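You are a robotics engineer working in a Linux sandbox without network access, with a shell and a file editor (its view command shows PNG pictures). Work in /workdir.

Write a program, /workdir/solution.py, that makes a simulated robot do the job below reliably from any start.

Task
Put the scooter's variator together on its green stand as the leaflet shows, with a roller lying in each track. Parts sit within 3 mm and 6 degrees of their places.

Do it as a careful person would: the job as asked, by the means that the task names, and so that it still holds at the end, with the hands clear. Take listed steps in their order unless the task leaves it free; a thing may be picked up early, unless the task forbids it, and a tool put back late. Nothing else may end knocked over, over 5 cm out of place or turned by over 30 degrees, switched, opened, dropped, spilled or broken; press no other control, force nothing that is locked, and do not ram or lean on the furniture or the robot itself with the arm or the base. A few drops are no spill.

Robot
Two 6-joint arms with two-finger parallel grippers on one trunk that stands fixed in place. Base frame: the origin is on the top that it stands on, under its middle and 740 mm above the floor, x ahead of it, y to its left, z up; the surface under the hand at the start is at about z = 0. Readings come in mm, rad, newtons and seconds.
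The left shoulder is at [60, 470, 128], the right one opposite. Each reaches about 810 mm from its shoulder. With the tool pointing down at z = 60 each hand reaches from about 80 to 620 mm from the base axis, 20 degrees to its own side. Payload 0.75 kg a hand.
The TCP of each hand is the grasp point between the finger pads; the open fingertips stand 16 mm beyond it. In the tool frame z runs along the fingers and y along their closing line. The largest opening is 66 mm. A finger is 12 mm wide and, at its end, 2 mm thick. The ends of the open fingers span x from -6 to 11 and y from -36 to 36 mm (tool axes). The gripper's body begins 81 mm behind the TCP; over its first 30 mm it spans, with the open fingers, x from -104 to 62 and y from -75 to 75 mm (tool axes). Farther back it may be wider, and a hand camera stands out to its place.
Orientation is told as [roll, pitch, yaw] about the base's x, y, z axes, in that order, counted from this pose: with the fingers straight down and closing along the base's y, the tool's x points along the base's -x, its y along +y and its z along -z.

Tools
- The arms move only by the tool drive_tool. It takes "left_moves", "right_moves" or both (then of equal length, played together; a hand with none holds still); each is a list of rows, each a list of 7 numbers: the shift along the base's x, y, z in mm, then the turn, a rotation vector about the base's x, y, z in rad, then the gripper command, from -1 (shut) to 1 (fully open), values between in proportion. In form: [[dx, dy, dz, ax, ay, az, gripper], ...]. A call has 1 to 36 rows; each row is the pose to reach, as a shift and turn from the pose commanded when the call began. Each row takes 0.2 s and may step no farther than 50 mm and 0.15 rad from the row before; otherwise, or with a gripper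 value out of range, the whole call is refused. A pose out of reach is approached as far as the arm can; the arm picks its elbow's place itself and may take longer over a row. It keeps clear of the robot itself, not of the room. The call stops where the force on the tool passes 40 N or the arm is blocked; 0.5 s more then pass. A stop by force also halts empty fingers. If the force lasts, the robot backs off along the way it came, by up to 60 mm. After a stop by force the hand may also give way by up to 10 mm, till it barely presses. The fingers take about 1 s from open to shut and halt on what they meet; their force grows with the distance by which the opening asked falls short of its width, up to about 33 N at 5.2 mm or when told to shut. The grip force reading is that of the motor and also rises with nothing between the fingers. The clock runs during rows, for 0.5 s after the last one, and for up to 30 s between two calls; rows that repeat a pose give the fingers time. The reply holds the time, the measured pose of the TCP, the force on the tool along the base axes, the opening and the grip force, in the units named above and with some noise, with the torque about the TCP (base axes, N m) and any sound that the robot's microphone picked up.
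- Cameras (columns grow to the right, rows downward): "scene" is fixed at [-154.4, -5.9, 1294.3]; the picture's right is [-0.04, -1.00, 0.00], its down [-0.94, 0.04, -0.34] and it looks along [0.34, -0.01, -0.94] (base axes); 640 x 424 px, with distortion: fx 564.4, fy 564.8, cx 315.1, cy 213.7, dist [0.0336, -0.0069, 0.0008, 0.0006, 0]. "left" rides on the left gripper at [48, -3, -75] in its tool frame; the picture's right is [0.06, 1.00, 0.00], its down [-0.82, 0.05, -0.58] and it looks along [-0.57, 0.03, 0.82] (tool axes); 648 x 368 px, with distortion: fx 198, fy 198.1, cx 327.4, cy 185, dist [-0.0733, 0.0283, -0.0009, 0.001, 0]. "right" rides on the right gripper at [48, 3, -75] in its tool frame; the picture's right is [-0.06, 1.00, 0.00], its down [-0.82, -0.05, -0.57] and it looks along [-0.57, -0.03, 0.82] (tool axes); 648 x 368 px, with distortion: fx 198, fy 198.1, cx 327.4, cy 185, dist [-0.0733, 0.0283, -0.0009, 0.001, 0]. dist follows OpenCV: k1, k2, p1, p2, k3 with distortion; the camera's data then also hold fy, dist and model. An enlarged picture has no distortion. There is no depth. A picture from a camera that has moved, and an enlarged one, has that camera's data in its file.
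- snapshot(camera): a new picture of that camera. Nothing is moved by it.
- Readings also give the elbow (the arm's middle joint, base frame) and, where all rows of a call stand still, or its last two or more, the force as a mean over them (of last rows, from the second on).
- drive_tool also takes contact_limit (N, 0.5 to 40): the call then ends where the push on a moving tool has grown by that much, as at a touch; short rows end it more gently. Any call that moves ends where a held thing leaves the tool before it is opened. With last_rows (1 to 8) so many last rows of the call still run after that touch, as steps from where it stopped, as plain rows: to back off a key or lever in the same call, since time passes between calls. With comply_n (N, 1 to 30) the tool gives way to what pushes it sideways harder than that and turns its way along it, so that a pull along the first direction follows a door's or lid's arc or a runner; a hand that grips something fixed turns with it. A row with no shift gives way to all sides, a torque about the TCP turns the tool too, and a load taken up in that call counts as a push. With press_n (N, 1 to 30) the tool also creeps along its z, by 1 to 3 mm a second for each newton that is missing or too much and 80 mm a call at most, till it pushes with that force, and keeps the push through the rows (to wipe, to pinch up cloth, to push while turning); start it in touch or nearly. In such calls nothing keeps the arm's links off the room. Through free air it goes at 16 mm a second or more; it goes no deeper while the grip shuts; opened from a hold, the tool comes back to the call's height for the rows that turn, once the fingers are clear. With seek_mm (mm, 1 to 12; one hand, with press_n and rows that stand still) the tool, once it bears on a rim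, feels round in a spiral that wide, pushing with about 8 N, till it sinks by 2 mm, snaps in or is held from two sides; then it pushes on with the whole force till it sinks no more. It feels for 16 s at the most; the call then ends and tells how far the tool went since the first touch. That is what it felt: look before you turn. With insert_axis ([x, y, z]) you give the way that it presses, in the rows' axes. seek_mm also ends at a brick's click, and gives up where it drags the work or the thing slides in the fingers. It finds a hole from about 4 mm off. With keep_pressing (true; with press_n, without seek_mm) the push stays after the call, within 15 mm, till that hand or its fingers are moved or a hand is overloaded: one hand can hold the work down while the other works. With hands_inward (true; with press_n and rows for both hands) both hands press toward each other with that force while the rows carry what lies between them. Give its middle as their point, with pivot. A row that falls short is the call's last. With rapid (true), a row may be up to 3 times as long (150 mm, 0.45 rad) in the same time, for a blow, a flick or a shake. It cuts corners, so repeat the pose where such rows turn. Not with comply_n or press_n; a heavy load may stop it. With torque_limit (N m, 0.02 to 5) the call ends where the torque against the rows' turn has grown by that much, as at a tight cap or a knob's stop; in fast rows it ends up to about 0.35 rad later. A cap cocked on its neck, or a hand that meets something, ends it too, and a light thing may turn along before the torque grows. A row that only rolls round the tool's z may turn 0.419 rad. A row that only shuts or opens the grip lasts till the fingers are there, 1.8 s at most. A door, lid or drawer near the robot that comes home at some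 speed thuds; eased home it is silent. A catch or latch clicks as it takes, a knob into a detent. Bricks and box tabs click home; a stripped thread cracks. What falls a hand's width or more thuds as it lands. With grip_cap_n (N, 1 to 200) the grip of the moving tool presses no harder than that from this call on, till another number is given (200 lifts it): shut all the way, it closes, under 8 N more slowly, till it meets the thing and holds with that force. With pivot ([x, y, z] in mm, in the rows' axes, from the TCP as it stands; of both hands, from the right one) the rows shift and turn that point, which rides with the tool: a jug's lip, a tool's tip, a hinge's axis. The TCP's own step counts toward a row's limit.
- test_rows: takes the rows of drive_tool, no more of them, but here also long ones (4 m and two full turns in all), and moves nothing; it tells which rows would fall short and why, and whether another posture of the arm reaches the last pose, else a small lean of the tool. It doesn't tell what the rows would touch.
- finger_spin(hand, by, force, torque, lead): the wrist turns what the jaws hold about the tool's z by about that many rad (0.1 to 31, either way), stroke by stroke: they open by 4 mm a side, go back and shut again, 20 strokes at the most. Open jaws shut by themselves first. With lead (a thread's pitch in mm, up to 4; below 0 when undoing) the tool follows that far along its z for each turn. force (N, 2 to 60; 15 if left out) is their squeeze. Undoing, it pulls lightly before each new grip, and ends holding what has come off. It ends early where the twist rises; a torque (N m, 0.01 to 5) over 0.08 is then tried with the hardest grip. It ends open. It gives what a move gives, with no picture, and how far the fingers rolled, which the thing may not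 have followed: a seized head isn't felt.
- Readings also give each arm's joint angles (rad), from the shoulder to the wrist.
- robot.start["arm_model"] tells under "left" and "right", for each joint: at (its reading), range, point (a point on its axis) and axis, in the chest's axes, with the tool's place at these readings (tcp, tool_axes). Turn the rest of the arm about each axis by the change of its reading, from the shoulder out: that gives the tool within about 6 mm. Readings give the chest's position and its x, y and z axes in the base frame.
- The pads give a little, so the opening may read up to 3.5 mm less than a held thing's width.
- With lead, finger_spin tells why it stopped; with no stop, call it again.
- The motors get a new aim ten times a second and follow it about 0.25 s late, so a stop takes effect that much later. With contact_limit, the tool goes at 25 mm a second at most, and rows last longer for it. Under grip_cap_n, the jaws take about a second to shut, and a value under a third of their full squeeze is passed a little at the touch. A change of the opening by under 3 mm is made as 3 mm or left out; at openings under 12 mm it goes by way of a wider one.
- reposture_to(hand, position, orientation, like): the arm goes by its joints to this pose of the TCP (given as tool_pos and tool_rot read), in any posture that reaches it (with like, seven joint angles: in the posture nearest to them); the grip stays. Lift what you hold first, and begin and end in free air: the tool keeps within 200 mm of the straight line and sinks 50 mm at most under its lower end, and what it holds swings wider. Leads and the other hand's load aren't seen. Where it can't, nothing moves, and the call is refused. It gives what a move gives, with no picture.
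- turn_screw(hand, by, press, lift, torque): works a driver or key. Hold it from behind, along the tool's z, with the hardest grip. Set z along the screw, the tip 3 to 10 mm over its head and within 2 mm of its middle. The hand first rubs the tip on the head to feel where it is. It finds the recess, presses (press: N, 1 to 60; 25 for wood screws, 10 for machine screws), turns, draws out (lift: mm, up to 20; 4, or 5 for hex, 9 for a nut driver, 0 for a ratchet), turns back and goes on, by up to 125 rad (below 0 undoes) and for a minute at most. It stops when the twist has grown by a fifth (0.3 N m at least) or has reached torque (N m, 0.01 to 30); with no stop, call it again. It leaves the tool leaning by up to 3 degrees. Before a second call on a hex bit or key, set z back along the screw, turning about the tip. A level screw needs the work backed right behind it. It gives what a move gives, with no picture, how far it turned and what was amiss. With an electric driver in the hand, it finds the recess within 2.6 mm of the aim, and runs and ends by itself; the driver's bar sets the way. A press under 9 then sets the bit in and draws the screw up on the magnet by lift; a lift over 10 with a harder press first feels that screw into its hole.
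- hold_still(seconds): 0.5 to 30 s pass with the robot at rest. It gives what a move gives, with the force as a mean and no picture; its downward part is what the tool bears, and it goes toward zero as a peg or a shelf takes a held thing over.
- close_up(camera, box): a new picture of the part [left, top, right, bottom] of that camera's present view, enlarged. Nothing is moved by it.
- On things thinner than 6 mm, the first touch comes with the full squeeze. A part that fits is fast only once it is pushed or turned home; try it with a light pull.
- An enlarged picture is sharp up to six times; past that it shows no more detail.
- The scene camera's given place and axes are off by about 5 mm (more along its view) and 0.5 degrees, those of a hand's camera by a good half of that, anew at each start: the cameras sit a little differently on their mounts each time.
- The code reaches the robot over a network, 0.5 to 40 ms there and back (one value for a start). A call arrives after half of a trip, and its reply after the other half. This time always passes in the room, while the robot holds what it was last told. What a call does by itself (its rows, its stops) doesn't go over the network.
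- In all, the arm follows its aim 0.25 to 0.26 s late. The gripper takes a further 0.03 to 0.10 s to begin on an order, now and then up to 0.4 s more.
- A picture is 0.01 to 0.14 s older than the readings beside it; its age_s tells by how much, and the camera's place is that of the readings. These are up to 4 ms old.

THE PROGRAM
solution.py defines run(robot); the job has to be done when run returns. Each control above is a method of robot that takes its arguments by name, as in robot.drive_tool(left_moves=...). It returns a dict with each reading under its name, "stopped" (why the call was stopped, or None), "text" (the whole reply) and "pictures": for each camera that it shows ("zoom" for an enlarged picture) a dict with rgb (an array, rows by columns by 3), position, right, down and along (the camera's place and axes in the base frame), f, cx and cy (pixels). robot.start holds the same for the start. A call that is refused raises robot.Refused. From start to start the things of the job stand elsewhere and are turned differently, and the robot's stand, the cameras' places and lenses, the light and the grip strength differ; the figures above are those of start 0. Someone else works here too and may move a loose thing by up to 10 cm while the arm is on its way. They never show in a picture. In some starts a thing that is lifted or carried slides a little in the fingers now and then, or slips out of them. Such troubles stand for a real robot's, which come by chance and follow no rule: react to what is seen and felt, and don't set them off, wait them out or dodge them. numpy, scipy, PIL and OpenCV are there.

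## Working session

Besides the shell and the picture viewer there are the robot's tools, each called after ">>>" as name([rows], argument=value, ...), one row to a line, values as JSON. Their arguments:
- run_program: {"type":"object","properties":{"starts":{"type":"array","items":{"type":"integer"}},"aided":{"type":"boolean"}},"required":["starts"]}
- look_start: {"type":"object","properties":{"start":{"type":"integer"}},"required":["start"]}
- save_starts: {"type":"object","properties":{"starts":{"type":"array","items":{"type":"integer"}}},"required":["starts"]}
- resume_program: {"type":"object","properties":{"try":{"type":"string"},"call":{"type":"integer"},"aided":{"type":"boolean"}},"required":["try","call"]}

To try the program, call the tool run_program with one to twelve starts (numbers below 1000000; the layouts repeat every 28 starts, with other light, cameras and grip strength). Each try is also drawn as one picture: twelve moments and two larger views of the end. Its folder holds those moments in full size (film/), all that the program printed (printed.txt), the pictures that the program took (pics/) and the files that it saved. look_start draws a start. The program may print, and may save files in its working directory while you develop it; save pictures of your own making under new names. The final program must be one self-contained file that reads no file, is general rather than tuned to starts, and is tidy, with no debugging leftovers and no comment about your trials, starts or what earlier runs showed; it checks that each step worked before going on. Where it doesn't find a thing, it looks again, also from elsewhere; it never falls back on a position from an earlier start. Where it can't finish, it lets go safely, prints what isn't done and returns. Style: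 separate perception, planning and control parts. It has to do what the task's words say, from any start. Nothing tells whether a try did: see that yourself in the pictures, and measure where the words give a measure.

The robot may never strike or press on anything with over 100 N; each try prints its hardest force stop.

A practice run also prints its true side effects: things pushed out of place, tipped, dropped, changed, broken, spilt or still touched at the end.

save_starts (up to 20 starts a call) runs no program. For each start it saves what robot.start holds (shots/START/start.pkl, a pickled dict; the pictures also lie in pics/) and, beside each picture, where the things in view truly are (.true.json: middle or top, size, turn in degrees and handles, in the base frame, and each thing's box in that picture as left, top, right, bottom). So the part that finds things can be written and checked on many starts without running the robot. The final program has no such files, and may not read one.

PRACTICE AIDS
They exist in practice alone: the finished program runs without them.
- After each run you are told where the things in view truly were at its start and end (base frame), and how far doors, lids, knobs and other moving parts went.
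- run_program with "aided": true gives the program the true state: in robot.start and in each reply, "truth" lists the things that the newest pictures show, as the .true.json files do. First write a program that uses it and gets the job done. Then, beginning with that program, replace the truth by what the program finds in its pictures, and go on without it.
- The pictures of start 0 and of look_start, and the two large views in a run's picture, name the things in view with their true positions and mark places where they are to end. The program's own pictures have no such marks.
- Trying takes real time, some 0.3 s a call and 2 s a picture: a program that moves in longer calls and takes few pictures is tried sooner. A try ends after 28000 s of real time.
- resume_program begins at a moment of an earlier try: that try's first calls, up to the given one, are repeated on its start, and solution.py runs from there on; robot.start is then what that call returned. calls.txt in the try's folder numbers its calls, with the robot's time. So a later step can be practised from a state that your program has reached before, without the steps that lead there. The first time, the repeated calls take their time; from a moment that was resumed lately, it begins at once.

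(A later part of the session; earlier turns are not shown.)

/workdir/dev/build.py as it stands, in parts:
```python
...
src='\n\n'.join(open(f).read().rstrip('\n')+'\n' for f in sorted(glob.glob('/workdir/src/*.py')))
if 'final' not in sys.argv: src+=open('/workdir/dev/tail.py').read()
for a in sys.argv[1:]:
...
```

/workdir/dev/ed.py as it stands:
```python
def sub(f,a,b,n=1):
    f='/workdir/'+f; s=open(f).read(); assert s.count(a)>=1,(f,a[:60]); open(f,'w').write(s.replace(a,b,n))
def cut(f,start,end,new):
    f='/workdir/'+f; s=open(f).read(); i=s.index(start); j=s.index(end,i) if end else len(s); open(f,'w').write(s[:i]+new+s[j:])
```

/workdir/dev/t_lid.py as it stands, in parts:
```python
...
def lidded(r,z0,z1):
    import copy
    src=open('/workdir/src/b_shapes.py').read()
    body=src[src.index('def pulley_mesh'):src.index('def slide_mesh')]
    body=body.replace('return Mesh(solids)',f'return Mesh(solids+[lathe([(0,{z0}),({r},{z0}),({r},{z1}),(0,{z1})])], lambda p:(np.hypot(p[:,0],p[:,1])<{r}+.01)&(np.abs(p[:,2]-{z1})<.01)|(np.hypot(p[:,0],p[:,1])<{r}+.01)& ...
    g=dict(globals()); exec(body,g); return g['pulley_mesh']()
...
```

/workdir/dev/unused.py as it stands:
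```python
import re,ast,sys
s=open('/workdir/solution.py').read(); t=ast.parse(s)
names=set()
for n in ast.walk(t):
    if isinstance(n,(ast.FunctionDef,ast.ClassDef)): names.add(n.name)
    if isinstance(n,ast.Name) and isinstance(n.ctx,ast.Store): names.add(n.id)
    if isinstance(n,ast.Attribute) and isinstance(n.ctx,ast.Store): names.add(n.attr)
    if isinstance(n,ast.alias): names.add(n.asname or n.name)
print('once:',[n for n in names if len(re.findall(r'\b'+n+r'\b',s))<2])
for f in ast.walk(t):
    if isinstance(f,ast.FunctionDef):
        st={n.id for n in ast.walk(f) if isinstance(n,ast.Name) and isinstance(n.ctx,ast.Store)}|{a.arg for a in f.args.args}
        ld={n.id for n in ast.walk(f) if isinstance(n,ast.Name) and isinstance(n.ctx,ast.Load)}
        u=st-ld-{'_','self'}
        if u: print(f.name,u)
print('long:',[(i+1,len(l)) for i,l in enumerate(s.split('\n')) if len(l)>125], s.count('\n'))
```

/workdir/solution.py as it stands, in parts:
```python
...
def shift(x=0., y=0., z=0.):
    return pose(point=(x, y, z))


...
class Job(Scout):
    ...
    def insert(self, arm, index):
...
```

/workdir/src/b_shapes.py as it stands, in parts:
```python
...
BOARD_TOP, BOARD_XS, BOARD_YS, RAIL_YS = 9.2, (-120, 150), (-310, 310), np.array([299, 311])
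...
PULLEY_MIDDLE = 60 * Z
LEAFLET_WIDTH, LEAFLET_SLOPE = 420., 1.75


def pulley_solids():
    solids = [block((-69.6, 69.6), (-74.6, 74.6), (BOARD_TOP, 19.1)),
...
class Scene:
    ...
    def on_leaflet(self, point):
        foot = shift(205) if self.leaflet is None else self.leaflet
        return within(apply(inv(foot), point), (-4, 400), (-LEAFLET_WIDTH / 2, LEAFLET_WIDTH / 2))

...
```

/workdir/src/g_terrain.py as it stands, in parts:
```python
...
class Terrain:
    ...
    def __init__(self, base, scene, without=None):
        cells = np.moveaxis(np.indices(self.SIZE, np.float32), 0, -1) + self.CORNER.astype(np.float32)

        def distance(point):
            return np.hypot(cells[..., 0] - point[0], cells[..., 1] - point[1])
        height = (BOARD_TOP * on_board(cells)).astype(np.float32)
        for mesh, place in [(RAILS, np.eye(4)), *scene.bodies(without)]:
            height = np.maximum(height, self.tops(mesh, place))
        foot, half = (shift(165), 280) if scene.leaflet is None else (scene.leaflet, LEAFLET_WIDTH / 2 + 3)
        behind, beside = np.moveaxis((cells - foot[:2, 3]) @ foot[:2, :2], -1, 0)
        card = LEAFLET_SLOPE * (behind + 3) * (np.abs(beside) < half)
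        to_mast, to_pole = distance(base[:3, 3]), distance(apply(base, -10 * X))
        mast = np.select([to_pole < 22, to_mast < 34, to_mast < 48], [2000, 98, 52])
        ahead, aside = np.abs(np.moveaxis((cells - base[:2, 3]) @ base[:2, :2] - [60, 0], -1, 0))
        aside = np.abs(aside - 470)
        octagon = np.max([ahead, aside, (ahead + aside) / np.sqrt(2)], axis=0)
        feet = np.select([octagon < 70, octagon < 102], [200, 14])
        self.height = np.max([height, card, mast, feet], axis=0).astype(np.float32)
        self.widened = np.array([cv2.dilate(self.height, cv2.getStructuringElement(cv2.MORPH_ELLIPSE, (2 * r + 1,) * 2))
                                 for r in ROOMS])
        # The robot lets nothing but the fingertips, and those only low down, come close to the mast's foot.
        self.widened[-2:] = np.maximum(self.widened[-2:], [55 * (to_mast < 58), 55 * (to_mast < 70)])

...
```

```bash
cd /workdir && grep -n -E "boss" runs/050_start12/log.txt | head -40; echo; grep -n -E "boss" runs/049_start7/log.txt | head -30
```

```text
1:  1     1    TRUE pulley boss (174,-37,28) {'tilt': 0}
12: 20    21 rec boss (-100,34,20) -> (-101.5,43.1,28.0) z(-0.0,0.0,1.0) yaw -0 fit 0.69 277 col 0.80
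46: 72    59 PLAN boss right lean 0 open 32 cost 0.14 tips (-102,43,39) spot False way 1
48: 74    64 hov boss (-101,43,28) -> (-100.7,42.0,28.2) z(-0.0,-0.0,1.0) yaw -1 fit 0.88 815 col 0.80
49: 74    64 PLAN boss right lean 0 open 32 cost 0.01 tips (-101,42,40) spot False way 1
55: 79    75 INJECT drop boss (-30,17,136)
58: 87    82 rec boss (1,11,20) -> None fit 0.00 0 col 0.00
59: 88    82 rec boss (-11,-53,20) -> (-22.5,-56.6,29.6) z(0.0,1.0,0.0) yaw 90 fit 0.61 152 col 0.80
60: 89    82 PLAN boss right lean 40 open 32 cost 1.49 tips (-22,-63,27) spot (-0,-120,9) way 2
62: 91    88 hov boss (-22,-57,30) -> None fit 0.28 399 col 0.55
63: 91    88 stray boss (-22,-57,30) -> None fit 0.32 234 col 0.00
64: 91    88 PRINT Setback: a boss is not where it was
66: 98    97 rec boss (-18,-41,20) -> None fit 0.32 253 col 0.00
67: 99    97 rec boss (10,19,20) -> None fit 0.00 0 col 0.00
68:100    97 rec boss (-98,31,20) -> (-100.4,41.8,28.4) z(-0.0,0.0,1.0) yaw 3 fit 0.77 292 col 0.80
69:101    97 PLAN boss right lean 0 open 32 cost 0.06 tips (-100,42,40) spot False way 1
71:103   102 hov boss (-100,42,28) -> (-100.2,41.2,28.5) z(0.0,-0.0,1.0) yaw 3 fit 0.92 816 col 0.80
72:103   102 PLAN boss right lean 0 open 32 cost 0.01 tips (-100,41,40) spot False way 1
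77:107   110 INJECT drop boss (-30,16,136)
79:111   114    TRUE pulley boss (-99,38,27) {'tilt': 0}
81:115   117 rec boss (2,12,20) -> None fit 0.00 0 col 0.00
82:116   117 rec boss (-10,-52,20) -> (-21.9,-56.5,29.6) z(0.0,1.0,0.0) yaw 90 fit 0.57 149 col 0.80
83:117   117 PLAN boss right lean 40 open 32 cost 1.80 tips (-22,-63,27) spot (-0,-120,9) way 2
85:119   123 hov boss (-22,-57,30) -> None fit 0.25 436 col 0.55
86:119   123 stray boss (-22,-57,30) -> None fit 0.36 434 col 0.55
87:119   123 PRINT Setback: a boss is not where it was
89:126   132 rec boss (-18,-37,20) -> None fit 0.00 0 col 0.00
90:127   132 rec boss (10,19,20) -> None fit 0.00 0 col 0.00
91:128   132 rec boss (-98,31,20) -> (-99.7,40.0,28.4) z(-0.0,0.0,1.0) yaw -8 fit 0.77 292 col 0.80
92:129   132 PLAN boss right lean 0 open 32 cost 0.07 tips (-100,40,40) spot False way 1
94:131   136 hov boss (-100,40,28) -> (-99.6,39.3,28.4) z(0.0,-0.0,1.0) yaw -1 fit 0.91 810 col 0.80
95:132   136 PLAN boss right lean 0 open 32 cost 0.01 tips (-100,39,40) spot False way 1
101:138   148 held boss d(-0.1,0.1,0.1) turn(-0.5,-0.2,1.8) w 19.9 best 0.85
104:141   151 held boss d(-0.0,-0.0,0.1) turn(0.0,0.0,1.3) w 19.9 best 0.86
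110:146   161 held@ boss d(0.1,-0.1,-0.1) turn(0.3,0.2,-0.8) w 19.9 best 0.89
111:146   161  HOME boss True
113:149   163    TRUE pulley boss (1,-2,43) {'tilt': 0}
115:150   163 seat boss True (-0.3,-0.4,0.8) (-0.1,0.3,0.9) best 0.91 n 483
396:429   677 seat boss True (-0.1,-0.0,0.6) (0.5,-0.1,0.1) best 0.98 n 426

1:  1     2    TRUE pulley boss (244,-49,29) {'tilt': 7}
12: 20    22 rec boss (-78,127,20) -> (-79.0,130.7,28.0) z(-0.1,0.0,1.0) yaw -0 fit 0.55 302 col 0.80
36: 59    51 PLAN boss right lean 0 open 32 cost 0.14 tips (-80,131,39) spot False way 1
38: 61    55 hov boss (-79,131,28) -> (-77.0,130.5,29.2) z(-0.1,0.0,1.0) yaw -3 fit 0.77 812 col 0.80
39: 61    55 PLAN boss right lean 0 open 32 cost 0.01 tips (-78,131,41) spot False way 1
44: 66    67 INJECT drop boss (1,-1,119)
46: 70    70    TRUE pulley boss (-1,1,43) {'tilt': 0}
48: 74    73 rec boss (-19,-57,20) -> None fit 0.35 93 col 0.00
49: 75    73 rec boss (93,279,20) -> (81.5,293.4,24.7) z(-1.0,0.2,-0.1) yaw -56 fit 0.59 179 col 0.80
50: 76    73 PLAN boss right lean 30 open 44 cost 3.86 tips (80,287,24) spot (-18,-125,9) way 1
52: 78    79 hov boss (82,293,25) -> None fit 0.34 556 col 0.55
53: 78    79 stray boss (82,293,25) -> None fit 0.31 411 col 0.00
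54: 78    79 PRINT Setback: a boss is not where it was
55: 85    90 rec boss (21,321,20) -> None fit 0.39 143 col 0.00
56: 86    90 rec boss (1,19,14) -> None fit 0.00 0 col 0.00
57: 87    90 rec boss (-71,146,14) -> None fit 0.14 380 col 0.00
58: 88    90 rec boss (-6,26,30) -> None fit 0.24 262 col 0.00
59: 89    90 rec boss (-53,43,30) -> None fit 0.35 293 col 0.00
60: 93    95 rec boss (13,317,20) -> None fit 0.41 185 col 0.00
61: 94    95 rec boss (13,318,14) -> None fit 0.33 340 col 0.00
62: 95    95 rec boss (167,78,30) -> None fit 0.29 234 col 0.00
63: 96    95 rec boss (319,240,30) -> None fit 0.40 189 col 0.00
66:102   102 seat boss True (-0.4,0.6,1.2) (0.8,1.3,-0.1) best 0.96 n 457
315:344   488 seat boss True (-0.5,0.2,0.9) (-0.1,1.6,-0.3) best 0.89 n 450
```

```bash
cd /workdir && python - <<'E'
import sys; sys.path.insert(0,'/workdir/dev')
from ed import *
s=open('src/f_calibration.py').read().lstrip('\n'); open('src/f_calibration.py','w').write(s)
sub('src/b_shapes.py',"LEAFLET_WIDTH, LEAFLET_SLOPE = 420., 1.75\n",
"LEAFLET_WIDTH, LEAFLET_SLOPE = 420., 1.75\n# Until the leaflet is seen, the hand keeps out of the room behind the board, and no part is looked for far back there.\nKEEP_OUT, OUT_OF_SEARCH = shift(BOARD_XS[1] + 15), shift(BOARD_XS[1] + 55)\n")
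sub('src/b_shapes.py',"foot = shift(205) if self.leaflet is None else self.leaflet","foot = OUT_OF_SEARCH if self.leaflet is None else self.leaflet")
sub('src/g_terrain.py',"(shift(165), 280) if scene.leaflet is None","(KEEP_OUT, 280) if scene.leaflet is None")
E
python dev/build.py final && python dev/unused.py; awk 'length>124' solution.py | wc -l; python dev/build.py dev/x_drop3.py
```

```text
2056 lines
once: ['run']
long: [] 2056
0
2201 lines
```

>>> run_program(starts=[21,16,24,25,26,27,0,3,5,8,10,12], aided=true)

```text
start 21: the program ran to its end; ended at 1138 s after 754 calls; force stops 0; side effects: none; picture: runs/051_start21/film.png
truly, at the start (base frame, mm): pulley boss middle [173.0, -40.0, 10.0], turned -90.0 degrees; roller weight middle [210.0, -177.0, 18.0], turned -44.0 degrees; roller weight middle [186.0, 7.0, 7.0], turned 126.0 degrees; roller weight middle [294.0, 157.0, 18.0], turned 149.0 degrees; roller weight middle [133.0, -195.0, 9.0], turned -105.0 degrees; roller weight middle [292.0, -23.0, 18.0], turned -106.0 degrees; roller weight middle [254.0, 157.0, 18.0], turned 65.0 degrees; slide piece middle [349.0, -255.0, 17.0], turned 69.0 degrees; slide piece middle [488.0, 190.0, 8.0], turned -140.0 degrees; slide piece middle [385.0, 218.0, 8.0], turned 147.0 degrees; ramp plate middle [310.0, -345.0, 23.0], turned -90.0 degrees; thrust collar middle [455.0, -192.0, 13.0], turned 92.0 degrees; variator pulley middle [325.0, -130.0, 47.0], turned -90.0 degrees; variator job board middle [340.0, -130.0, 15.0], turned -90.0 degrees; leaflet middle [611.0, -164.0, 133.0], turned -95.0 degrees
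truly, at the end (base frame, mm): roller weight middle [313.0, -109.0, 54.0], turned -60.0 degrees; roller weight middle [338.0, -152.0, 54.0], turned 120.0 degrees; roller weight middle [300.0, -130.0, 54.0], turned -180.0 degrees; roller weight middle [313.0, -151.0, 54.0], turned 60.0 degrees; slide piece middle [356.0, -112.0, 62.0], turned 30.0 degrees; slide piece middle [325.0, -165.0, 62.0], turned -90.0 degrees; slide piece middle [295.0, -112.0, 62.0], turned 150.0 degrees; ramp plate middle [325.0, -130.0, 69.0], turned -90.0 degrees; thrust collar middle [325.0, -130.0, 78.0], turned 97.0 degrees; yellow cloth middle [304.0, -628.0, 20.0], its own corners [[371.0, -530.0, 1.0], [299.0, -591.0, 1.0], [166.0, -629.0, 1.0], [406.0, -703.0, 1.0]], 32% lying open; variator pulley middle [325.0, -130.0, 47.0], turned -90.0 degrees; variator job board middle [340.0, -130.0, 15.0], turned -90.0 degrees; leaflet middle [611.0, -164.0, 133.0], turned -95.0 degrees
Setback: injected
Setback: injected
Setback: a roller is not where it was
Setback: injected
Setback: injected
Setback: the right arm was stopped: stopped in row 6 (right hand): the held thing left the tool; the commanded pose is now the measured one
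Setback: injected
Setback: injected
The variator is put together.

start 16: the program ran to its end; ended at 1160 s after 842 calls; force stops 0; side effects: none; picture: runs/051_start16/film.png
truly, at the start (base frame, mm): pulley boss middle [134.0, -76.0, 19.0], turned -175.0 degrees; roller weight middle [99.0, 13.0, 9.0], turned 89.0 degrees; roller weight middle [229.0, -142.0, 18.0], turned 32.0 degrees; roller weight middle [227.0, 85.0, 18.0], turned 103.0 degrees; roller weight middle [230.0, -248.0, 18.0], turned -10.0 degrees; roller weight middle [292.0, -69.0, 18.0], turned -142.0 degrees; roller weight middle [280.0, 106.0, 18.0], turned -176.0 degrees; slide piece middle [463.0, -217.0, 17.0], turned -151.0 degrees; slide piece middle [379.0, 92.0, 17.0], turned -41.0 degrees; slide piece middle [377.0, 165.0, 8.0], turned -24.0 degrees; ramp plate middle [310.0, -395.0, 23.0], turned -90.0 degrees; thrust collar middle [425.0, -273.0, 13.0], turned -179.0 degrees; variator pulley middle [325.0, -180.0, 47.0], turned -90.0 degrees; variator job board middle [340.0, -180.0, 15.0], turned -90.0 degrees; leaflet middle [619.0, -233.0, 133.0], turned -92.0 degrees
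truly, at the end (base frame, mm): roller weight middle [337.0, -158.0, 54.0], turned 60.0 degrees; roller weight middle [313.0, -201.0, 54.0], turned 62.0 degrees; roller weight middle [313.0, -158.0, 54.0], turned -60.0 degrees; roller weight middle [337.0, -201.0, 54.0], turned 120.0 degrees; slide piece middle [356.0, -162.0, 62.0], turned 30.0 degrees; slide piece middle [294.0, -162.0, 62.0], turned 150.0 degrees; slide piece middle [325.0, -216.0, 62.0], turned -90.0 degrees; ramp plate middle [325.0, -180.0, 69.0], turned -90.0 degrees; thrust collar middle [325.0, -180.0, 78.0], turned -145.0 degrees; variator pulley middle [325.0, -180.0, 47.0], turned -90.0 degrees; variator job board middle [340.0, -180.0, 15.0], turned -90.0 degrees; yellow cloth middle [304.0, -678.0, 20.0], its own corners [[371.0, -580.0, 1.0], [299.0, -641.0, 1.0], [166.0, -679.0, 1.0], [406.0, -753.0, 1.0]], 32% lying open; leaflet middle [619.0, -233.0, 133.0], turned -92.0 degrees
Setback: a boss is not where it was
Setback: injected
Setback: injected
Setback: the right arm was stopped: stopped in row 10 (right hand): the held thing left the tool; the commanded pose is now the measured one
Setback: injected
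Setback: injected
Setback: injected
Setback: injected
The variator is put together.

start 24: the program ran to its end; ended at 807 s after 553 calls; force stops 0; side effects: none; picture: runs/051_start24/film.png
truly, at the start (base frame, mm): pulley boss middle [224.0, -55.0, 28.0], turned -76.0 degrees; roller weight middle [143.0, -19.0, 9.0], turned 160.0 degrees; roller weight middle [173.0, -189.0, 9.0], turned 70.0 degrees; roller weight middle [345.0, 84.0, 18.0], turned -76.0 degrees; roller weight middle [131.0, -281.0, 9.0], turned -174.0 degrees; roller weight middle [170.0, -69.0, 9.0], turned 33.0 degrees; roller weight middle [215.0, 93.0, 18.0], turned -146.0 degrees; slide piece middle [447.0, -243.0, 17.0], turned -130.0 degrees; slide piece middle [518.0, 80.0, 8.0], turned 140.0 degrees; slide piece middle [477.0, 177.0, 8.0], turned -99.0 degrees; ramp plate middle [310.0, -395.0, 23.0], turned -90.0 degrees; thrust collar middle [369.0, -39.0, 13.0], turned -148.0 degrees; variator pulley middle [325.0, -180.0, 47.0], turned -90.0 degrees; variator job board middle [340.0, -180.0, 15.0], turned -90.0 degrees; leaflet middle [614.0, -238.0, 133.0], turned -94.0 degrees
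truly, at the end (base frame, mm): pulley boss middle [325.0, -180.0, 44.0], turned -112.0 degrees; roller weight middle [313.0, -159.0, 54.0], turned 120.0 degrees; roller weight middle [337.0, -159.0, 54.0], turned 60.0 degrees; roller weight middle [338.0, -202.0, 54.0], turned -60.0 degrees; roller weight middle [349.0, -180.0, 54.0], turned 180.0 degrees; roller weight middle [301.0, -180.0, 54.0], turned 0.0 degrees; roller weight middle [312.0, -201.0, 54.0], turned -120.0 degrees; slide piece middle [356.0, -162.0, 62.0], turned 30.0 degrees; slide piece middle [294.0, -162.0, 62.0], turned 150.0 degrees; slide piece middle [325.0, -215.0, 62.0], turned -90.0 degrees; ramp plate middle [325.0, -180.0, 69.0], turned -90.0 degrees; thrust collar middle [325.0, -180.0, 78.0], turned -144.0 degrees; variator pulley middle [325.0, -180.0, 47.0], turned -90.0 degrees; variator job board middle [340.0, -180.0, 15.0], turned -90.0 degrees; yellow cloth middle [304.0, -677.0, 20.0], its own corners [[372.0, -580.0, 1.0], [300.0, -641.0, 1.0], [166.0, -679.0, 1.0], [406.0, -753.0, 1.0]], 32% lying open; leaflet middle [614.0, -238.0, 133.0], turned -94.0 degrees
Setback: injected
Setback: injected
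Setback: the fingers missed a roller
Setback: injected
Setback: injected
Setback: injected
Setback: injected
The variator is put together.

start 25: the program ran to its end; ended at 1070 s after 753 calls; force stops 0; side effects: none; picture: runs/051_start25/film.png
truly, at the start (base frame, mm): pulley boss middle [183.0, -266.0, 28.0], turned -85.0 degrees; roller weight middle [57.0, 23.0, 9.0], turned -5.0 degrees; roller weight middle [105.0, 46.0, 9.0], turned 48.0 degrees; roller weight middle [126.0, 208.0, 9.0], turned 102.0 degrees; roller weight middle [171.0, -71.0, 18.0], turned -138.0 degrees; roller weight middle [66.0, -80.0, 9.0], turned -115.0 degrees; roller weight middle [290.0, 187.0, 18.0], turned -157.0 degrees; slide piece middle [411.0, -70.0, 17.0], turned -130.0 degrees; slide piece middle [358.0, 144.0, 17.0], turned -81.0 degrees; slide piece middle [325.0, 301.0, 8.0], turned -18.0 degrees; ramp plate middle [260.0, -295.0, 23.0], turned -90.0 degrees; thrust collar middle [364.0, -217.0, 13.0], turned 86.0 degrees; variator pulley middle [275.0, -80.0, 47.0], turned -90.0 degrees; variator job board middle [290.0, -80.0, 15.0], turned -90.0 degrees; leaflet middle [566.0, -85.0, 133.0], turned -91.0 degrees
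truly, at the end (base frame, mm): roller weight middle [287.0, -102.0, 54.0], turned -58.0 degrees; slide piece middle [305.0, -62.0, 62.0], turned 30.0 degrees; slide piece middle [244.0, -62.0, 62.0], turned 150.0 degrees; slide piece middle [275.0, -115.0, 62.0], turned -90.0 degrees; ramp plate middle [275.0, -79.0, 69.0], turned -90.0 degrees; thrust collar middle [275.0, -80.0, 78.0], turned 89.0 degrees; yellow cloth middle [254.0, -577.0, 20.0], its own corners [[322.0, -480.0, 1.0], [249.0, -541.0, 1.0], [116.0, -579.0, 1.0], [356.0, -653.0, 1.0]], 32% lying open; variator pulley middle [275.0, -80.0, 47.0], turned -90.0 degrees; variator job board middle [290.0, -80.0, 15.0], turned -90.0 degrees; leaflet middle [566.0, -85.0, 133.0], turned -91.0 degrees
Setback: injected
Setback: injected
Setback: injected
Setback: injected
Setback: injected
Setback: injected
The variator is put together.

start 26: the program ran to its end; ended at 882 s after 577 calls; force stops 0; side effects: none; picture: runs/051_start26/film.png
truly, at the start (base frame, mm): pulley boss middle [155.0, -168.0, 19.0], turned -52.0 degrees; roller weight middle [303.0, -232.0, 18.0], turned 28.0 degrees; roller weight middle [179.0, -138.0, 7.0], turned 49.0 degrees; roller weight middle [223.0, 158.0, 18.0], turned 103.0 degrees; roller weight middle [210.0, 51.0, 18.0], turned 48.0 degrees; roller weight middle [312.0, -3.0, 20.0], turned 30.0 degrees; roller weight middle [251.0, 189.0, 9.0], turned 176.0 degrees; slide piece middle [422.0, -141.0, 17.0], turned -107.0 degrees; slide piece middle [473.0, 159.0, 17.0], turned -171.0 degrees; slide piece middle [415.0, 124.0, 17.0], turned 167.0 degrees; ramp plate middle [310.0, -345.0, 23.0], turned -90.0 degrees; thrust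 collar middle [430.0, -308.0, 13.0], turned 70.0 degrees; variator pulley middle [325.0, -130.0, 47.0], turned -90.0 degrees; variator job board middle [340.0, -130.0, 15.0], turned -90.0 degrees; leaflet middle [615.0, -142.0, 133.0], turned -93.0 degrees
truly, at the end (base frame, mm): pulley boss middle [325.0, -130.0, 44.0], turned -73.0 degrees; roller weight middle [350.0, -130.0, 54.0], turned 0.0 degrees; roller weight middle [337.0, -109.0, 54.0], turned 60.0 degrees; roller weight middle [313.0, -151.0, 54.0], turned 60.0 degrees; roller weight middle [301.0, -130.0, 54.0], turned 0.0 degrees; roller weight middle [313.0, -108.0, 54.0], turned 122.0 degrees; roller weight middle [338.0, -151.0, 54.0], turned 120.0 degrees; slide piece middle [356.0, -112.0, 62.0], turned 30.0 degrees; slide piece middle [325.0, -165.0, 62.0], turned -90.0 degrees; slide piece middle [295.0, -112.0, 62.0], turned 150.0 degrees; ramp plate middle [325.0, -130.0, 69.0], turned 30.0 degrees; thrust collar middle [325.0, -130.0, 78.0], turned 88.0 degrees; yellow cloth middle [304.0, -627.0, 20.0], its own corners [[372.0, -530.0, 1.0], [299.0, -591.0, 1.0], [166.0, -629.0, 1.0], [406.0, -703.0, 1.0]], 32% lying open; variator pulley middle [325.0, -130.0, 47.0], turned -90.0 degrees; variator job board middle [340.0, -130.0, 15.0], turned -90.0 degrees; leaflet middle [615.0, -142.0, 133.0], turned -93.0 degrees
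Setback: a boss is not where it was
Setback: injected
Setback: injected
Setback: injected
Setback: injected
Setback: injected
Setback: injected
The variator is put together.

start 27: the program ran to its end; ended at 1913 s after 1559 calls; force stops 0; side effects: none; picture: runs/051_start27/film.png
truly, at the start (base frame, mm): pulley boss middle [119.0, -300.0, 10.0], turned 91.0 degrees; roller weight middle [142.0, 72.0, 9.0], turned 16.0 degrees; roller weight middle [61.0, 60.0, 9.0], turned -80.0 degrees; roller weight middle [200.0, 175.0, 18.0], turned -90.0 degrees; roller weight middle [128.0, -101.0, 9.0], turned 24.0 degrees; roller weight middle [159.0, -68.0, 18.0], turned -27.0 degrees; roller weight middle [133.0, 179.0, 7.0], turned -111.0 degrees; slide piece middle [425.0, -218.0, 17.0], turned 33.0 degrees; slide piece middle [353.0, 311.0, 8.0], turned 84.0 degrees; slide piece middle [450.0, 134.0, 6.0], turned 79.0 degrees; ramp plate middle [260.0, -295.0, 23.0], turned -90.0 degrees; thrust collar middle [377.0, -79.0, 13.0], turned 138.0 degrees; variator pulley middle [275.0, -80.0, 47.0], turned -90.0 degrees; variator job board middle [290.0, -80.0, 15.0], turned -90.0 degrees; leaflet middle [558.0, -91.0, 133.0], turned -87.0 degrees
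truly, at the end (base frame, mm): pulley boss middle [275.0, -80.0, 44.0], turned -134.0 degrees; roller weight middle [263.0, -58.0, 54.0], turned 120.0 degrees; roller weight middle [61.0, 60.0, 9.0], turned -80.0 degrees; roller weight middle [263.0, -101.0, 54.0], turned -120.0 degrees; roller weight middle [299.0, -80.0, 54.0], turned 0.0 degrees; roller weight middle [287.0, -59.0, 54.0], turned 60.0 degrees; roller weight middle [251.0, -80.0, 54.0], turned -180.0 degrees; slide piece middle [425.0, -218.0, 17.0], turned 33.0 degrees; slide piece middle [353.0, 311.0, 8.0], turned 84.0 degrees; slide piece middle [450.0, 134.0, 6.0], turned 79.0 degrees; ramp plate middle [260.0, -295.0, 23.0], turned -90.0 degrees; thrust collar middle [377.0, -79.0, 13.0], turned 138.0 degrees; yellow cloth middle [254.0, -577.0, 20.0], its own corners [[322.0, -480.0, 1.0], [249.0, -541.0, 1.0], [116.0, -579.0, 1.0], [356.0, -653.0, 1.0]], 32% lying open; variator pulley middle [275.0, -80.0, 47.0], turned -90.0 degrees; variator job board middle [290.0, -80.0, 15.0], turned -90.0 degrees; leaflet middle [558.0, -91.0, 133.0], turned -87.0 degrees
Setback: injected
Setback: injected
Setback: a roller is not where it was
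Setback: a roller is not where it was
Setback: a roller is not where it was
Setback: a roller is not where it was
Setback: no loose roller is in sight
Setback: a roller is not where it was
Setback: a roller is not where it was
Setback: a roller is not where it was
Setback: a roller is not where it was
Setback: no loose roller is in sight
Setback: a roller is not where it was
Not done; still to be fitted: roller, slide, slide, slide, plate, collar

start 0: the program ran to its end; ended at 1134 s after 740 calls; force stops 0; side effects: none; picture: runs/051_start0/film.png
truly, at the start (base frame, mm): pulley boss middle [300.0, -215.0, 28.0], turned -115.0 degrees; roller weight middle [125.0, -47.0, 9.0], turned -105.0 degrees; roller weight middle [213.0, -59.0, 18.0], turned 28.0 degrees; roller weight middle [228.0, 179.0, 18.0], turned -172.0 degrees; roller weight middle [268.0, 127.0, 18.0], turned 58.0 degrees; roller weight middle [210.0, -126.0, 18.0], turned 79.0 degrees; roller weight middle [331.0, 175.0, 18.0], turned -84.0 degrees; slide piece middle [363.0, 54.0, 17.0], turned -132.0 degrees; slide piece middle [498.0, 144.0, 8.0], turned 158.0 degrees; slide piece middle [460.0, 137.0, 17.0], turned -14.0 degrees; ramp plate middle [310.0, -295.0, 23.0], turned -90.0 degrees; thrust collar middle [453.0, -13.0, 13.0], turned -127.0 degrees; variator pulley middle [325.0, -80.0, 47.0], turned -90.0 degrees; variator job board middle [340.0, -80.0, 15.0], turned -90.0 degrees; leaflet middle [619.0, -114.0, 133.0], turned -92.0 degrees
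truly, at the end (base frame, mm): pulley boss middle [325.0, -80.0, 44.0], turned -116.0 degrees; roller weight middle [337.0, -59.0, 54.0], turned -120.0 degrees; roller weight middle [312.0, -58.0, 54.0], turned 120.0 degrees; roller weight middle [312.0, -102.0, 54.0], turned -120.0 degrees; roller weight middle [300.0, -80.0, 54.0], turned 0.0 degrees; roller weight middle [350.0, -80.0, 54.0], turned 0.0 degrees; roller weight middle [338.0, -102.0, 54.0], turned -60.0 degrees; slide piece middle [356.0, -62.0, 62.0], turned 30.0 degrees; slide piece middle [325.0, -115.0, 62.0], turned -90.0 degrees; slide piece middle [294.0, -62.0, 62.0], turned 150.0 degrees; ramp plate middle [325.0, -80.0, 69.0], turned -90.0 degrees; thrust collar middle [325.0, -80.0, 78.0], turned -160.0 degrees; yellow cloth middle [304.0, -577.0, 20.0], its own corners [[372.0, -480.0, 1.0], [299.0, -541.0, 1.0], [166.0, -579.0, 1.0], [406.0, -653.0, 1.0]], 32% lying open; variator pulley middle [325.0, -80.0, 47.0], turned -90.0 degrees; variator job board middle [340.0, -80.0, 15.0], turned -90.0 degrees
Setback: injected
Setback: injected
Setback: injected
Setback: injected
Setback: the pulley is not where it was
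Setback: injected
Setback: injected
The variator is put together.

start 3: the program ran to its end; ended at 876 s after 605 calls; force stops 0; side effects: none; picture: runs/051_start3/film.png
truly, at the start (base frame, mm): pulley boss middle [149.0, -111.0, 19.0], turned -71.0 degrees; roller weight middle [282.0, -313.0, 18.0], turned 131.0 degrees; roller weight middle [190.0, -1.0, 9.0], turned -121.0 degrees; roller weight middle [284.0, 82.0, 18.0], turned -153.0 degrees; roller weight middle [226.0, -121.0, 18.0], turned -137.0 degrees; roller weight middle [223.0, -228.0, 18.0], turned 148.0 degrees; roller weight middle [207.0, 85.0, 18.0], turned -60.0 degrees; slide piece middle [440.0, -68.0, 17.0], turned -167.0 degrees; slide piece middle [455.0, 84.0, 17.0], turned 25.0 degrees; slide piece middle [362.0, 99.0, 17.0], turned 42.0 degrees; ramp plate middle [310.0, -395.0, 23.0], turned -90.0 degrees; thrust collar middle [445.0, -103.0, 13.0], turned -6.0 degrees; variator pulley middle [325.0, -180.0, 47.0], turned -90.0 degrees; variator job board middle [340.0, -180.0, 15.0], turned -90.0 degrees; leaflet middle [619.0, -142.0, 133.0], turned -88.0 degrees
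truly, at the end (base frame, mm): roller weight middle [349.0, -180.0, 54.0], turned 0.0 degrees; roller weight middle [301.0, -180.0, 54.0], turned 179.0 degrees; roller weight middle [337.0, -202.0, 54.0], turned -61.0 degrees; roller weight middle [313.0, -158.0, 54.0], turned -60.0 degrees; roller weight middle [337.0, -158.0, 54.0], turned 60.0 degrees; roller weight middle [312.0, -201.0, 54.0], turned -120.0 degrees; slide piece middle [356.0, -162.0, 62.0], turned 30.0 degrees; slide piece middle [325.0, -215.0, 62.0], turned -90.0 degrees; slide piece middle [295.0, -162.0, 62.0], turned 150.0 degrees; ramp plate middle [325.0, -180.0, 69.0], turned -90.0 degrees; thrust collar middle [325.0, -180.0, 78.0], turned 23.0 degrees; variator pulley middle [325.0, -180.0, 47.0], turned -90.0 degrees; variator job board middle [340.0, -180.0, 15.0], turned -90.0 degrees; yellow cloth middle [304.0, -678.0, 20.0], its own corners [[371.0, -580.0, 1.0], [299.0, -641.0, 1.0], [166.0, -679.0, 1.0], [406.0, -753.0, 1.0]], 32% lying open; leaflet middle [619.0, -142.0, 133.0], turned -88.0 degrees
Setback: injected
Setback: injected
Setback: a roller is not where it was
Setback: injected
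Setback: injected
Setback: injected
Setback: injected
The variator is put together.

start 5: the program ran to its end; ended at 870 s after 585 calls; force stops 0; side effects: none; picture: runs/051_start5/film.png
truly, at the start (base frame, mm): pulley boss middle [207.0, -38.0, 28.0], turned -35.0 degrees; roller weight middle [207.0, -202.0, 18.0], turned 140.0 degrees; roller weight middle [253.0, 37.0, 18.0], turned 136.0 degrees; roller weight middle [355.0, 130.0, 18.0], turned 115.0 degrees; roller weight middle [155.0, -92.0, 9.0], turned -153.0 degrees; roller weight middle [164.0, 17.0, 9.0], turned -146.0 degrees; roller weight middle [173.0, 138.0, 7.0], turned -103.0 degrees; slide piece middle [429.0, -212.0, 17.0], turned 47.0 degrees; slide piece middle [405.0, 96.0, 17.0], turned -104.0 degrees; slide piece middle [358.0, 32.0, 17.0], turned 1.0 degrees; ramp plate middle [310.0, -345.0, 23.0], turned -90.0 degrees; thrust collar middle [420.0, -294.0, 13.0], turned 96.0 degrees; variator pulley middle [325.0, -130.0, 47.0], turned -90.0 degrees; variator job board middle [340.0, -130.0, 15.0], turned -90.0 degrees; leaflet middle [621.0, -134.0, 133.0], turned -87.0 degrees
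truly, at the end (base frame, mm): pulley boss middle [325.0, -130.0, 44.0], turned -56.0 degrees; roller weight middle [350.0, -130.0, 54.0], turned 0.0 degrees; roller weight middle [301.0, -130.0, 54.0], turned 0.0 degrees; roller weight middle [337.0, -150.0, 54.0], turned 118.0 degrees; roller weight middle [313.0, -109.0, 54.0], turned -60.0 degrees; roller weight middle [313.0, -150.0, 54.0], turned -120.0 degrees; slide piece middle [356.0, -112.0, 62.0], turned 30.0 degrees; slide piece middle [325.0, -165.0, 62.0], turned -89.0 degrees; slide piece middle [294.0, -112.0, 62.0], turned 150.0 degrees; ramp plate middle [325.0, -129.0, 69.0], turned -90.0 degrees; thrust collar middle [325.0, -130.0, 78.0], turned 26.0 degrees; yellow cloth middle [304.0, -627.0, 20.0], its own corners [[372.0, -530.0, 1.0], [299.0, -591.0, 1.0], [166.0, -629.0, 1.0], [406.0, -703.0, 1.0]], 32% lying open; variator pulley middle [325.0, -130.0, 47.0], turned -90.0 degrees; variator job board middle [340.0, -130.0, 15.0], turned -90.0 degrees; leaflet middle [621.0, -134.0, 133.0], turned -87.0 degrees
Setback: injected
Setback: injected
Setback: the right arm was stopped: stopped in row 3 (right hand): the held thing left the tool; the commanded pose is now the measured one
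Setback: injected
Setback: injected
Setback: injected
Setback: injected
The variator is put together.

start 8: the program ran to its end; ended at 941 s after 593 calls; force stops 0; side effects: none; picture: runs/051_start8/film.png
truly, at the start (base frame, mm): pulley boss middle [170.0, 24.0, 19.0], turned 159.0 degrees; roller weight middle [75.0, -36.0, 9.0], turned -2.0 degrees; roller weight middle [284.0, 115.0, 18.0], turned -94.0 degrees; roller weight middle [250.0, 175.0, 18.0], turned -90.0 degrees; roller weight middle [150.0, -185.0, 9.0], turned 125.0 degrees; roller weight middle [240.0, 23.0, 18.0], turned -71.0 degrees; roller weight middle [345.0, 172.0, 18.0], turned 120.0 degrees; slide piece middle [458.0, -68.0, 17.0], turned -169.0 degrees; slide piece middle [468.0, 86.0, 17.0], turned 157.0 degrees; slide piece middle [428.0, 106.0, 17.0], turned -83.0 degrees; ramp plate middle [310.0, -295.0, 23.0], turned -90.0 degrees; thrust collar middle [428.0, -206.0, 13.0], turned -176.0 degrees; variator pulley middle [325.0, -80.0, 47.0], turned -90.0 degrees; variator job board middle [340.0, -80.0, 15.0], turned -90.0 degrees; leaflet middle [603.0, -128.0, 133.0], turned -89.0 degrees
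truly, at the end (base frame, mm): pulley boss middle [325.0, -80.0, 44.0], turned -179.0 degrees; roller weight middle [301.0, -80.0, 54.0], turned 180.0 degrees; roller weight middle [312.0, -102.0, 54.0], turned -120.0 degrees; roller weight middle [349.0, -80.0, 54.0], turned 0.0 degrees; roller weight middle [312.0, -58.0, 54.0], turned -60.0 degrees; roller weight middle [337.0, -101.0, 54.0], turned 120.0 degrees; slide piece middle [355.0, -62.0, 62.0], turned 30.0 degrees; slide piece middle [325.0, -115.0, 62.0], turned -90.0 degrees; slide piece middle [294.0, -62.0, 62.0], turned 150.0 degrees; ramp plate middle [325.0, -80.0, 69.0], turned 30.0 degrees; thrust collar middle [325.0, -80.0, 78.0], turned -168.0 degrees; yellow cloth middle [304.0, -577.0, 20.0], its own corners [[372.0, -480.0, 1.0], [299.0, -541.0, 1.0], [166.0, -579.0, 1.0], [406.0, -653.0, 1.0]], 32% lying open; variator pulley middle [325.0, -80.0, 47.0], turned -90.0 degrees; variator job board middle [340.0, -80.0, 15.0], turned -90.0 degrees; leaflet middle [603.0, -128.0, 133.0], turned -89.0 degrees
Setback: injected
Setback: injected
Setback: injected
Setback: injected
Setback: injected
Setback: injected
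The variator is put together.

start 10: the program ran to its end; ended at 1203 s after 738 calls; force stops 0; side effects: none; picture: runs/051_start10/film.png
truly, at the start (base frame, mm): pulley boss middle [234.0, 63.0, 29.0], turned -94.0 degrees; roller weight middle [214.0, -59.0, 18.0], turned -48.0 degrees; roller weight middle [185.0, -1.0, 7.0], turned 122.0 degrees; roller weight middle [195.0, 212.0, 9.0], turned 65.0 degrees; roller weight middle [183.0, -164.0, 7.0], turned -57.0 degrees; roller weight middle [173.0, 159.0, 9.0], turned 18.0 degrees; roller weight middle [241.0, 196.0, 18.0], turned -59.0 degrees; slide piece middle [433.0, 39.0, 17.0], turned 151.0 degrees; slide piece middle [443.0, 209.0, 17.0], turned -158.0 degrees; slide piece middle [365.0, 149.0, 17.0], turned -122.0 degrees; ramp plate middle [310.0, -295.0, 23.0], turned -90.0 degrees; thrust collar middle [364.0, -221.0, 13.0], turned -173.0 degrees; yellow cloth middle [304.0, -578.0, 20.0], its own corners [[371.0, -480.0, 1.0], [299.0, -541.0, 1.0], [166.0, -579.0, 1.0], [406.0, -653.0, 1.0]], 32% lying open; variator pulley middle [325.0, -80.0, 47.0], turned -90.0 degrees; variator job board middle [340.0, -80.0, 15.0], turned -90.0 degrees
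truly, at the end (base frame, mm): pulley boss middle [325.0, -80.0, 44.0], turned -83.0 degrees; roller weight middle [337.0, -59.0, 54.0], turned -120.0 degrees; roller weight middle [312.0, -58.0, 54.0], turned -60.0 degrees; roller weight middle [338.0, -102.0, 54.0], turned 120.0 degrees; roller weight middle [349.0, -80.0, 54.0], turned -1.0 degrees; roller weight middle [300.0, -80.0, 54.0], turned 0.0 degrees; roller weight middle [312.0, -101.0, 54.0], turned -120.0 degrees; slide piece middle [356.0, -63.0, 62.0], turned 30.0 degrees; slide piece middle [325.0, -116.0, 62.0], turned -90.0 degrees; slide piece middle [295.0, -62.0, 62.0], turned 150.0 degrees; ramp plate middle [325.0, -80.0, 69.0], turned -90.0 degrees; thrust collar middle [325.0, -80.0, 78.0], turned -143.0 degrees; yellow cloth middle [304.0, -578.0, 20.0], its own corners [[371.0, -480.0, 1.0], [299.0, -541.0, 1.0], [166.0, -579.0, 1.0], [406.0, -653.0, 1.0]], 32% lying open; variator pulley middle [325.0, -80.0, 47.0], turned -90.0 degrees; variator job board middle [340.0, -80.0, 15.0], turned -90.0 degrees
Setback: injected
Setback: injected
Setback: a roller is not where it was
Setback: there is no way to take a roller
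Setback: there is no way to take a roller
Setback: injected
Setback: injected
Setback: injected
Setback: injected
The variator is put together.

start 12: the program ran to its end; ended at 1094 s after 710 calls; force stops 0; side effects: none; picture: runs/051_start12/film.png
truly, at the start (base frame, mm): pulley boss middle [174.0, -37.0, 28.0], turned 169.0 degrees; roller weight middle [133.0, 44.0, 7.0], turned 60.0 degrees; roller weight middle [157.0, 88.0, 18.0], turned 45.0 degrees; roller weight middle [290.0, 191.0, 18.0], turned 2.0 degrees; roller weight middle [222.0, 66.0, 18.0], turned 33.0 degrees; roller weight middle [88.0, 33.0, 9.0], turned -21.0 degrees; roller weight middle [158.0, 175.0, 18.0], turned 10.0 degrees; slide piece middle [394.0, -177.0, 17.0], turned -38.0 degrees; slide piece middle [316.0, 146.0, 17.0], turned -169.0 degrees; slide piece middle [340.0, 318.0, 8.0], turned 152.0 degrees; ramp plate middle [260.0, -295.0, 23.0], turned -90.0 degrees; thrust collar middle [375.0, -255.0, 13.0], turned -178.0 degrees; yellow cloth middle [254.0, -578.0, 20.0], its own corners [[321.0, -480.0, 1.0], [249.0, -541.0, 1.0], [116.0, -579.0, 1.0], [356.0, -653.0, 1.0]], 32% lying open; variator pulley middle [275.0, -80.0, 47.0], turned -90.0 degrees; leaflet middle [550.0, -68.0, 133.0], turned -91.0 degrees; variator job board middle [290.0, -80.0, 15.0], turned -90.0 degrees
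truly, at the end (base frame, mm): roller weight middle [288.0, -102.0, 54.0], turned -61.0 degrees; slide piece middle [306.0, -62.0, 62.0], turned 30.0 degrees; slide piece middle [245.0, -62.0, 62.0], turned 150.0 degrees; slide piece middle [275.0, -115.0, 62.0], turned -90.0 degrees; ramp plate middle [275.0, -80.0, 69.0], turned -89.0 degrees; thrust collar middle [275.0, -80.0, 78.0], turned -175.0 degrees; yellow cloth middle [254.0, -578.0, 20.0], its own corners [[321.0, -480.0, 1.0], [249.0, -541.0, 1.0], [116.0, -579.0, 1.0], [356.0, -653.0, 1.0]], 32% lying open; variator pulley middle [275.0, -80.0, 47.0], turned -90.0 degrees; variator job board middle [290.0, -80.0, 15.0], turned -90.0 degrees; leaflet middle [550.0, -68.0, 133.0], turned -91.0 degrees
Setback: injected
Setback: injected
Setback: a roller is not where it was
Setback: a roller looks different each time
Setback: injected
Setback: injected
Setback: injected
Setback: injected
The variator is put together.
```

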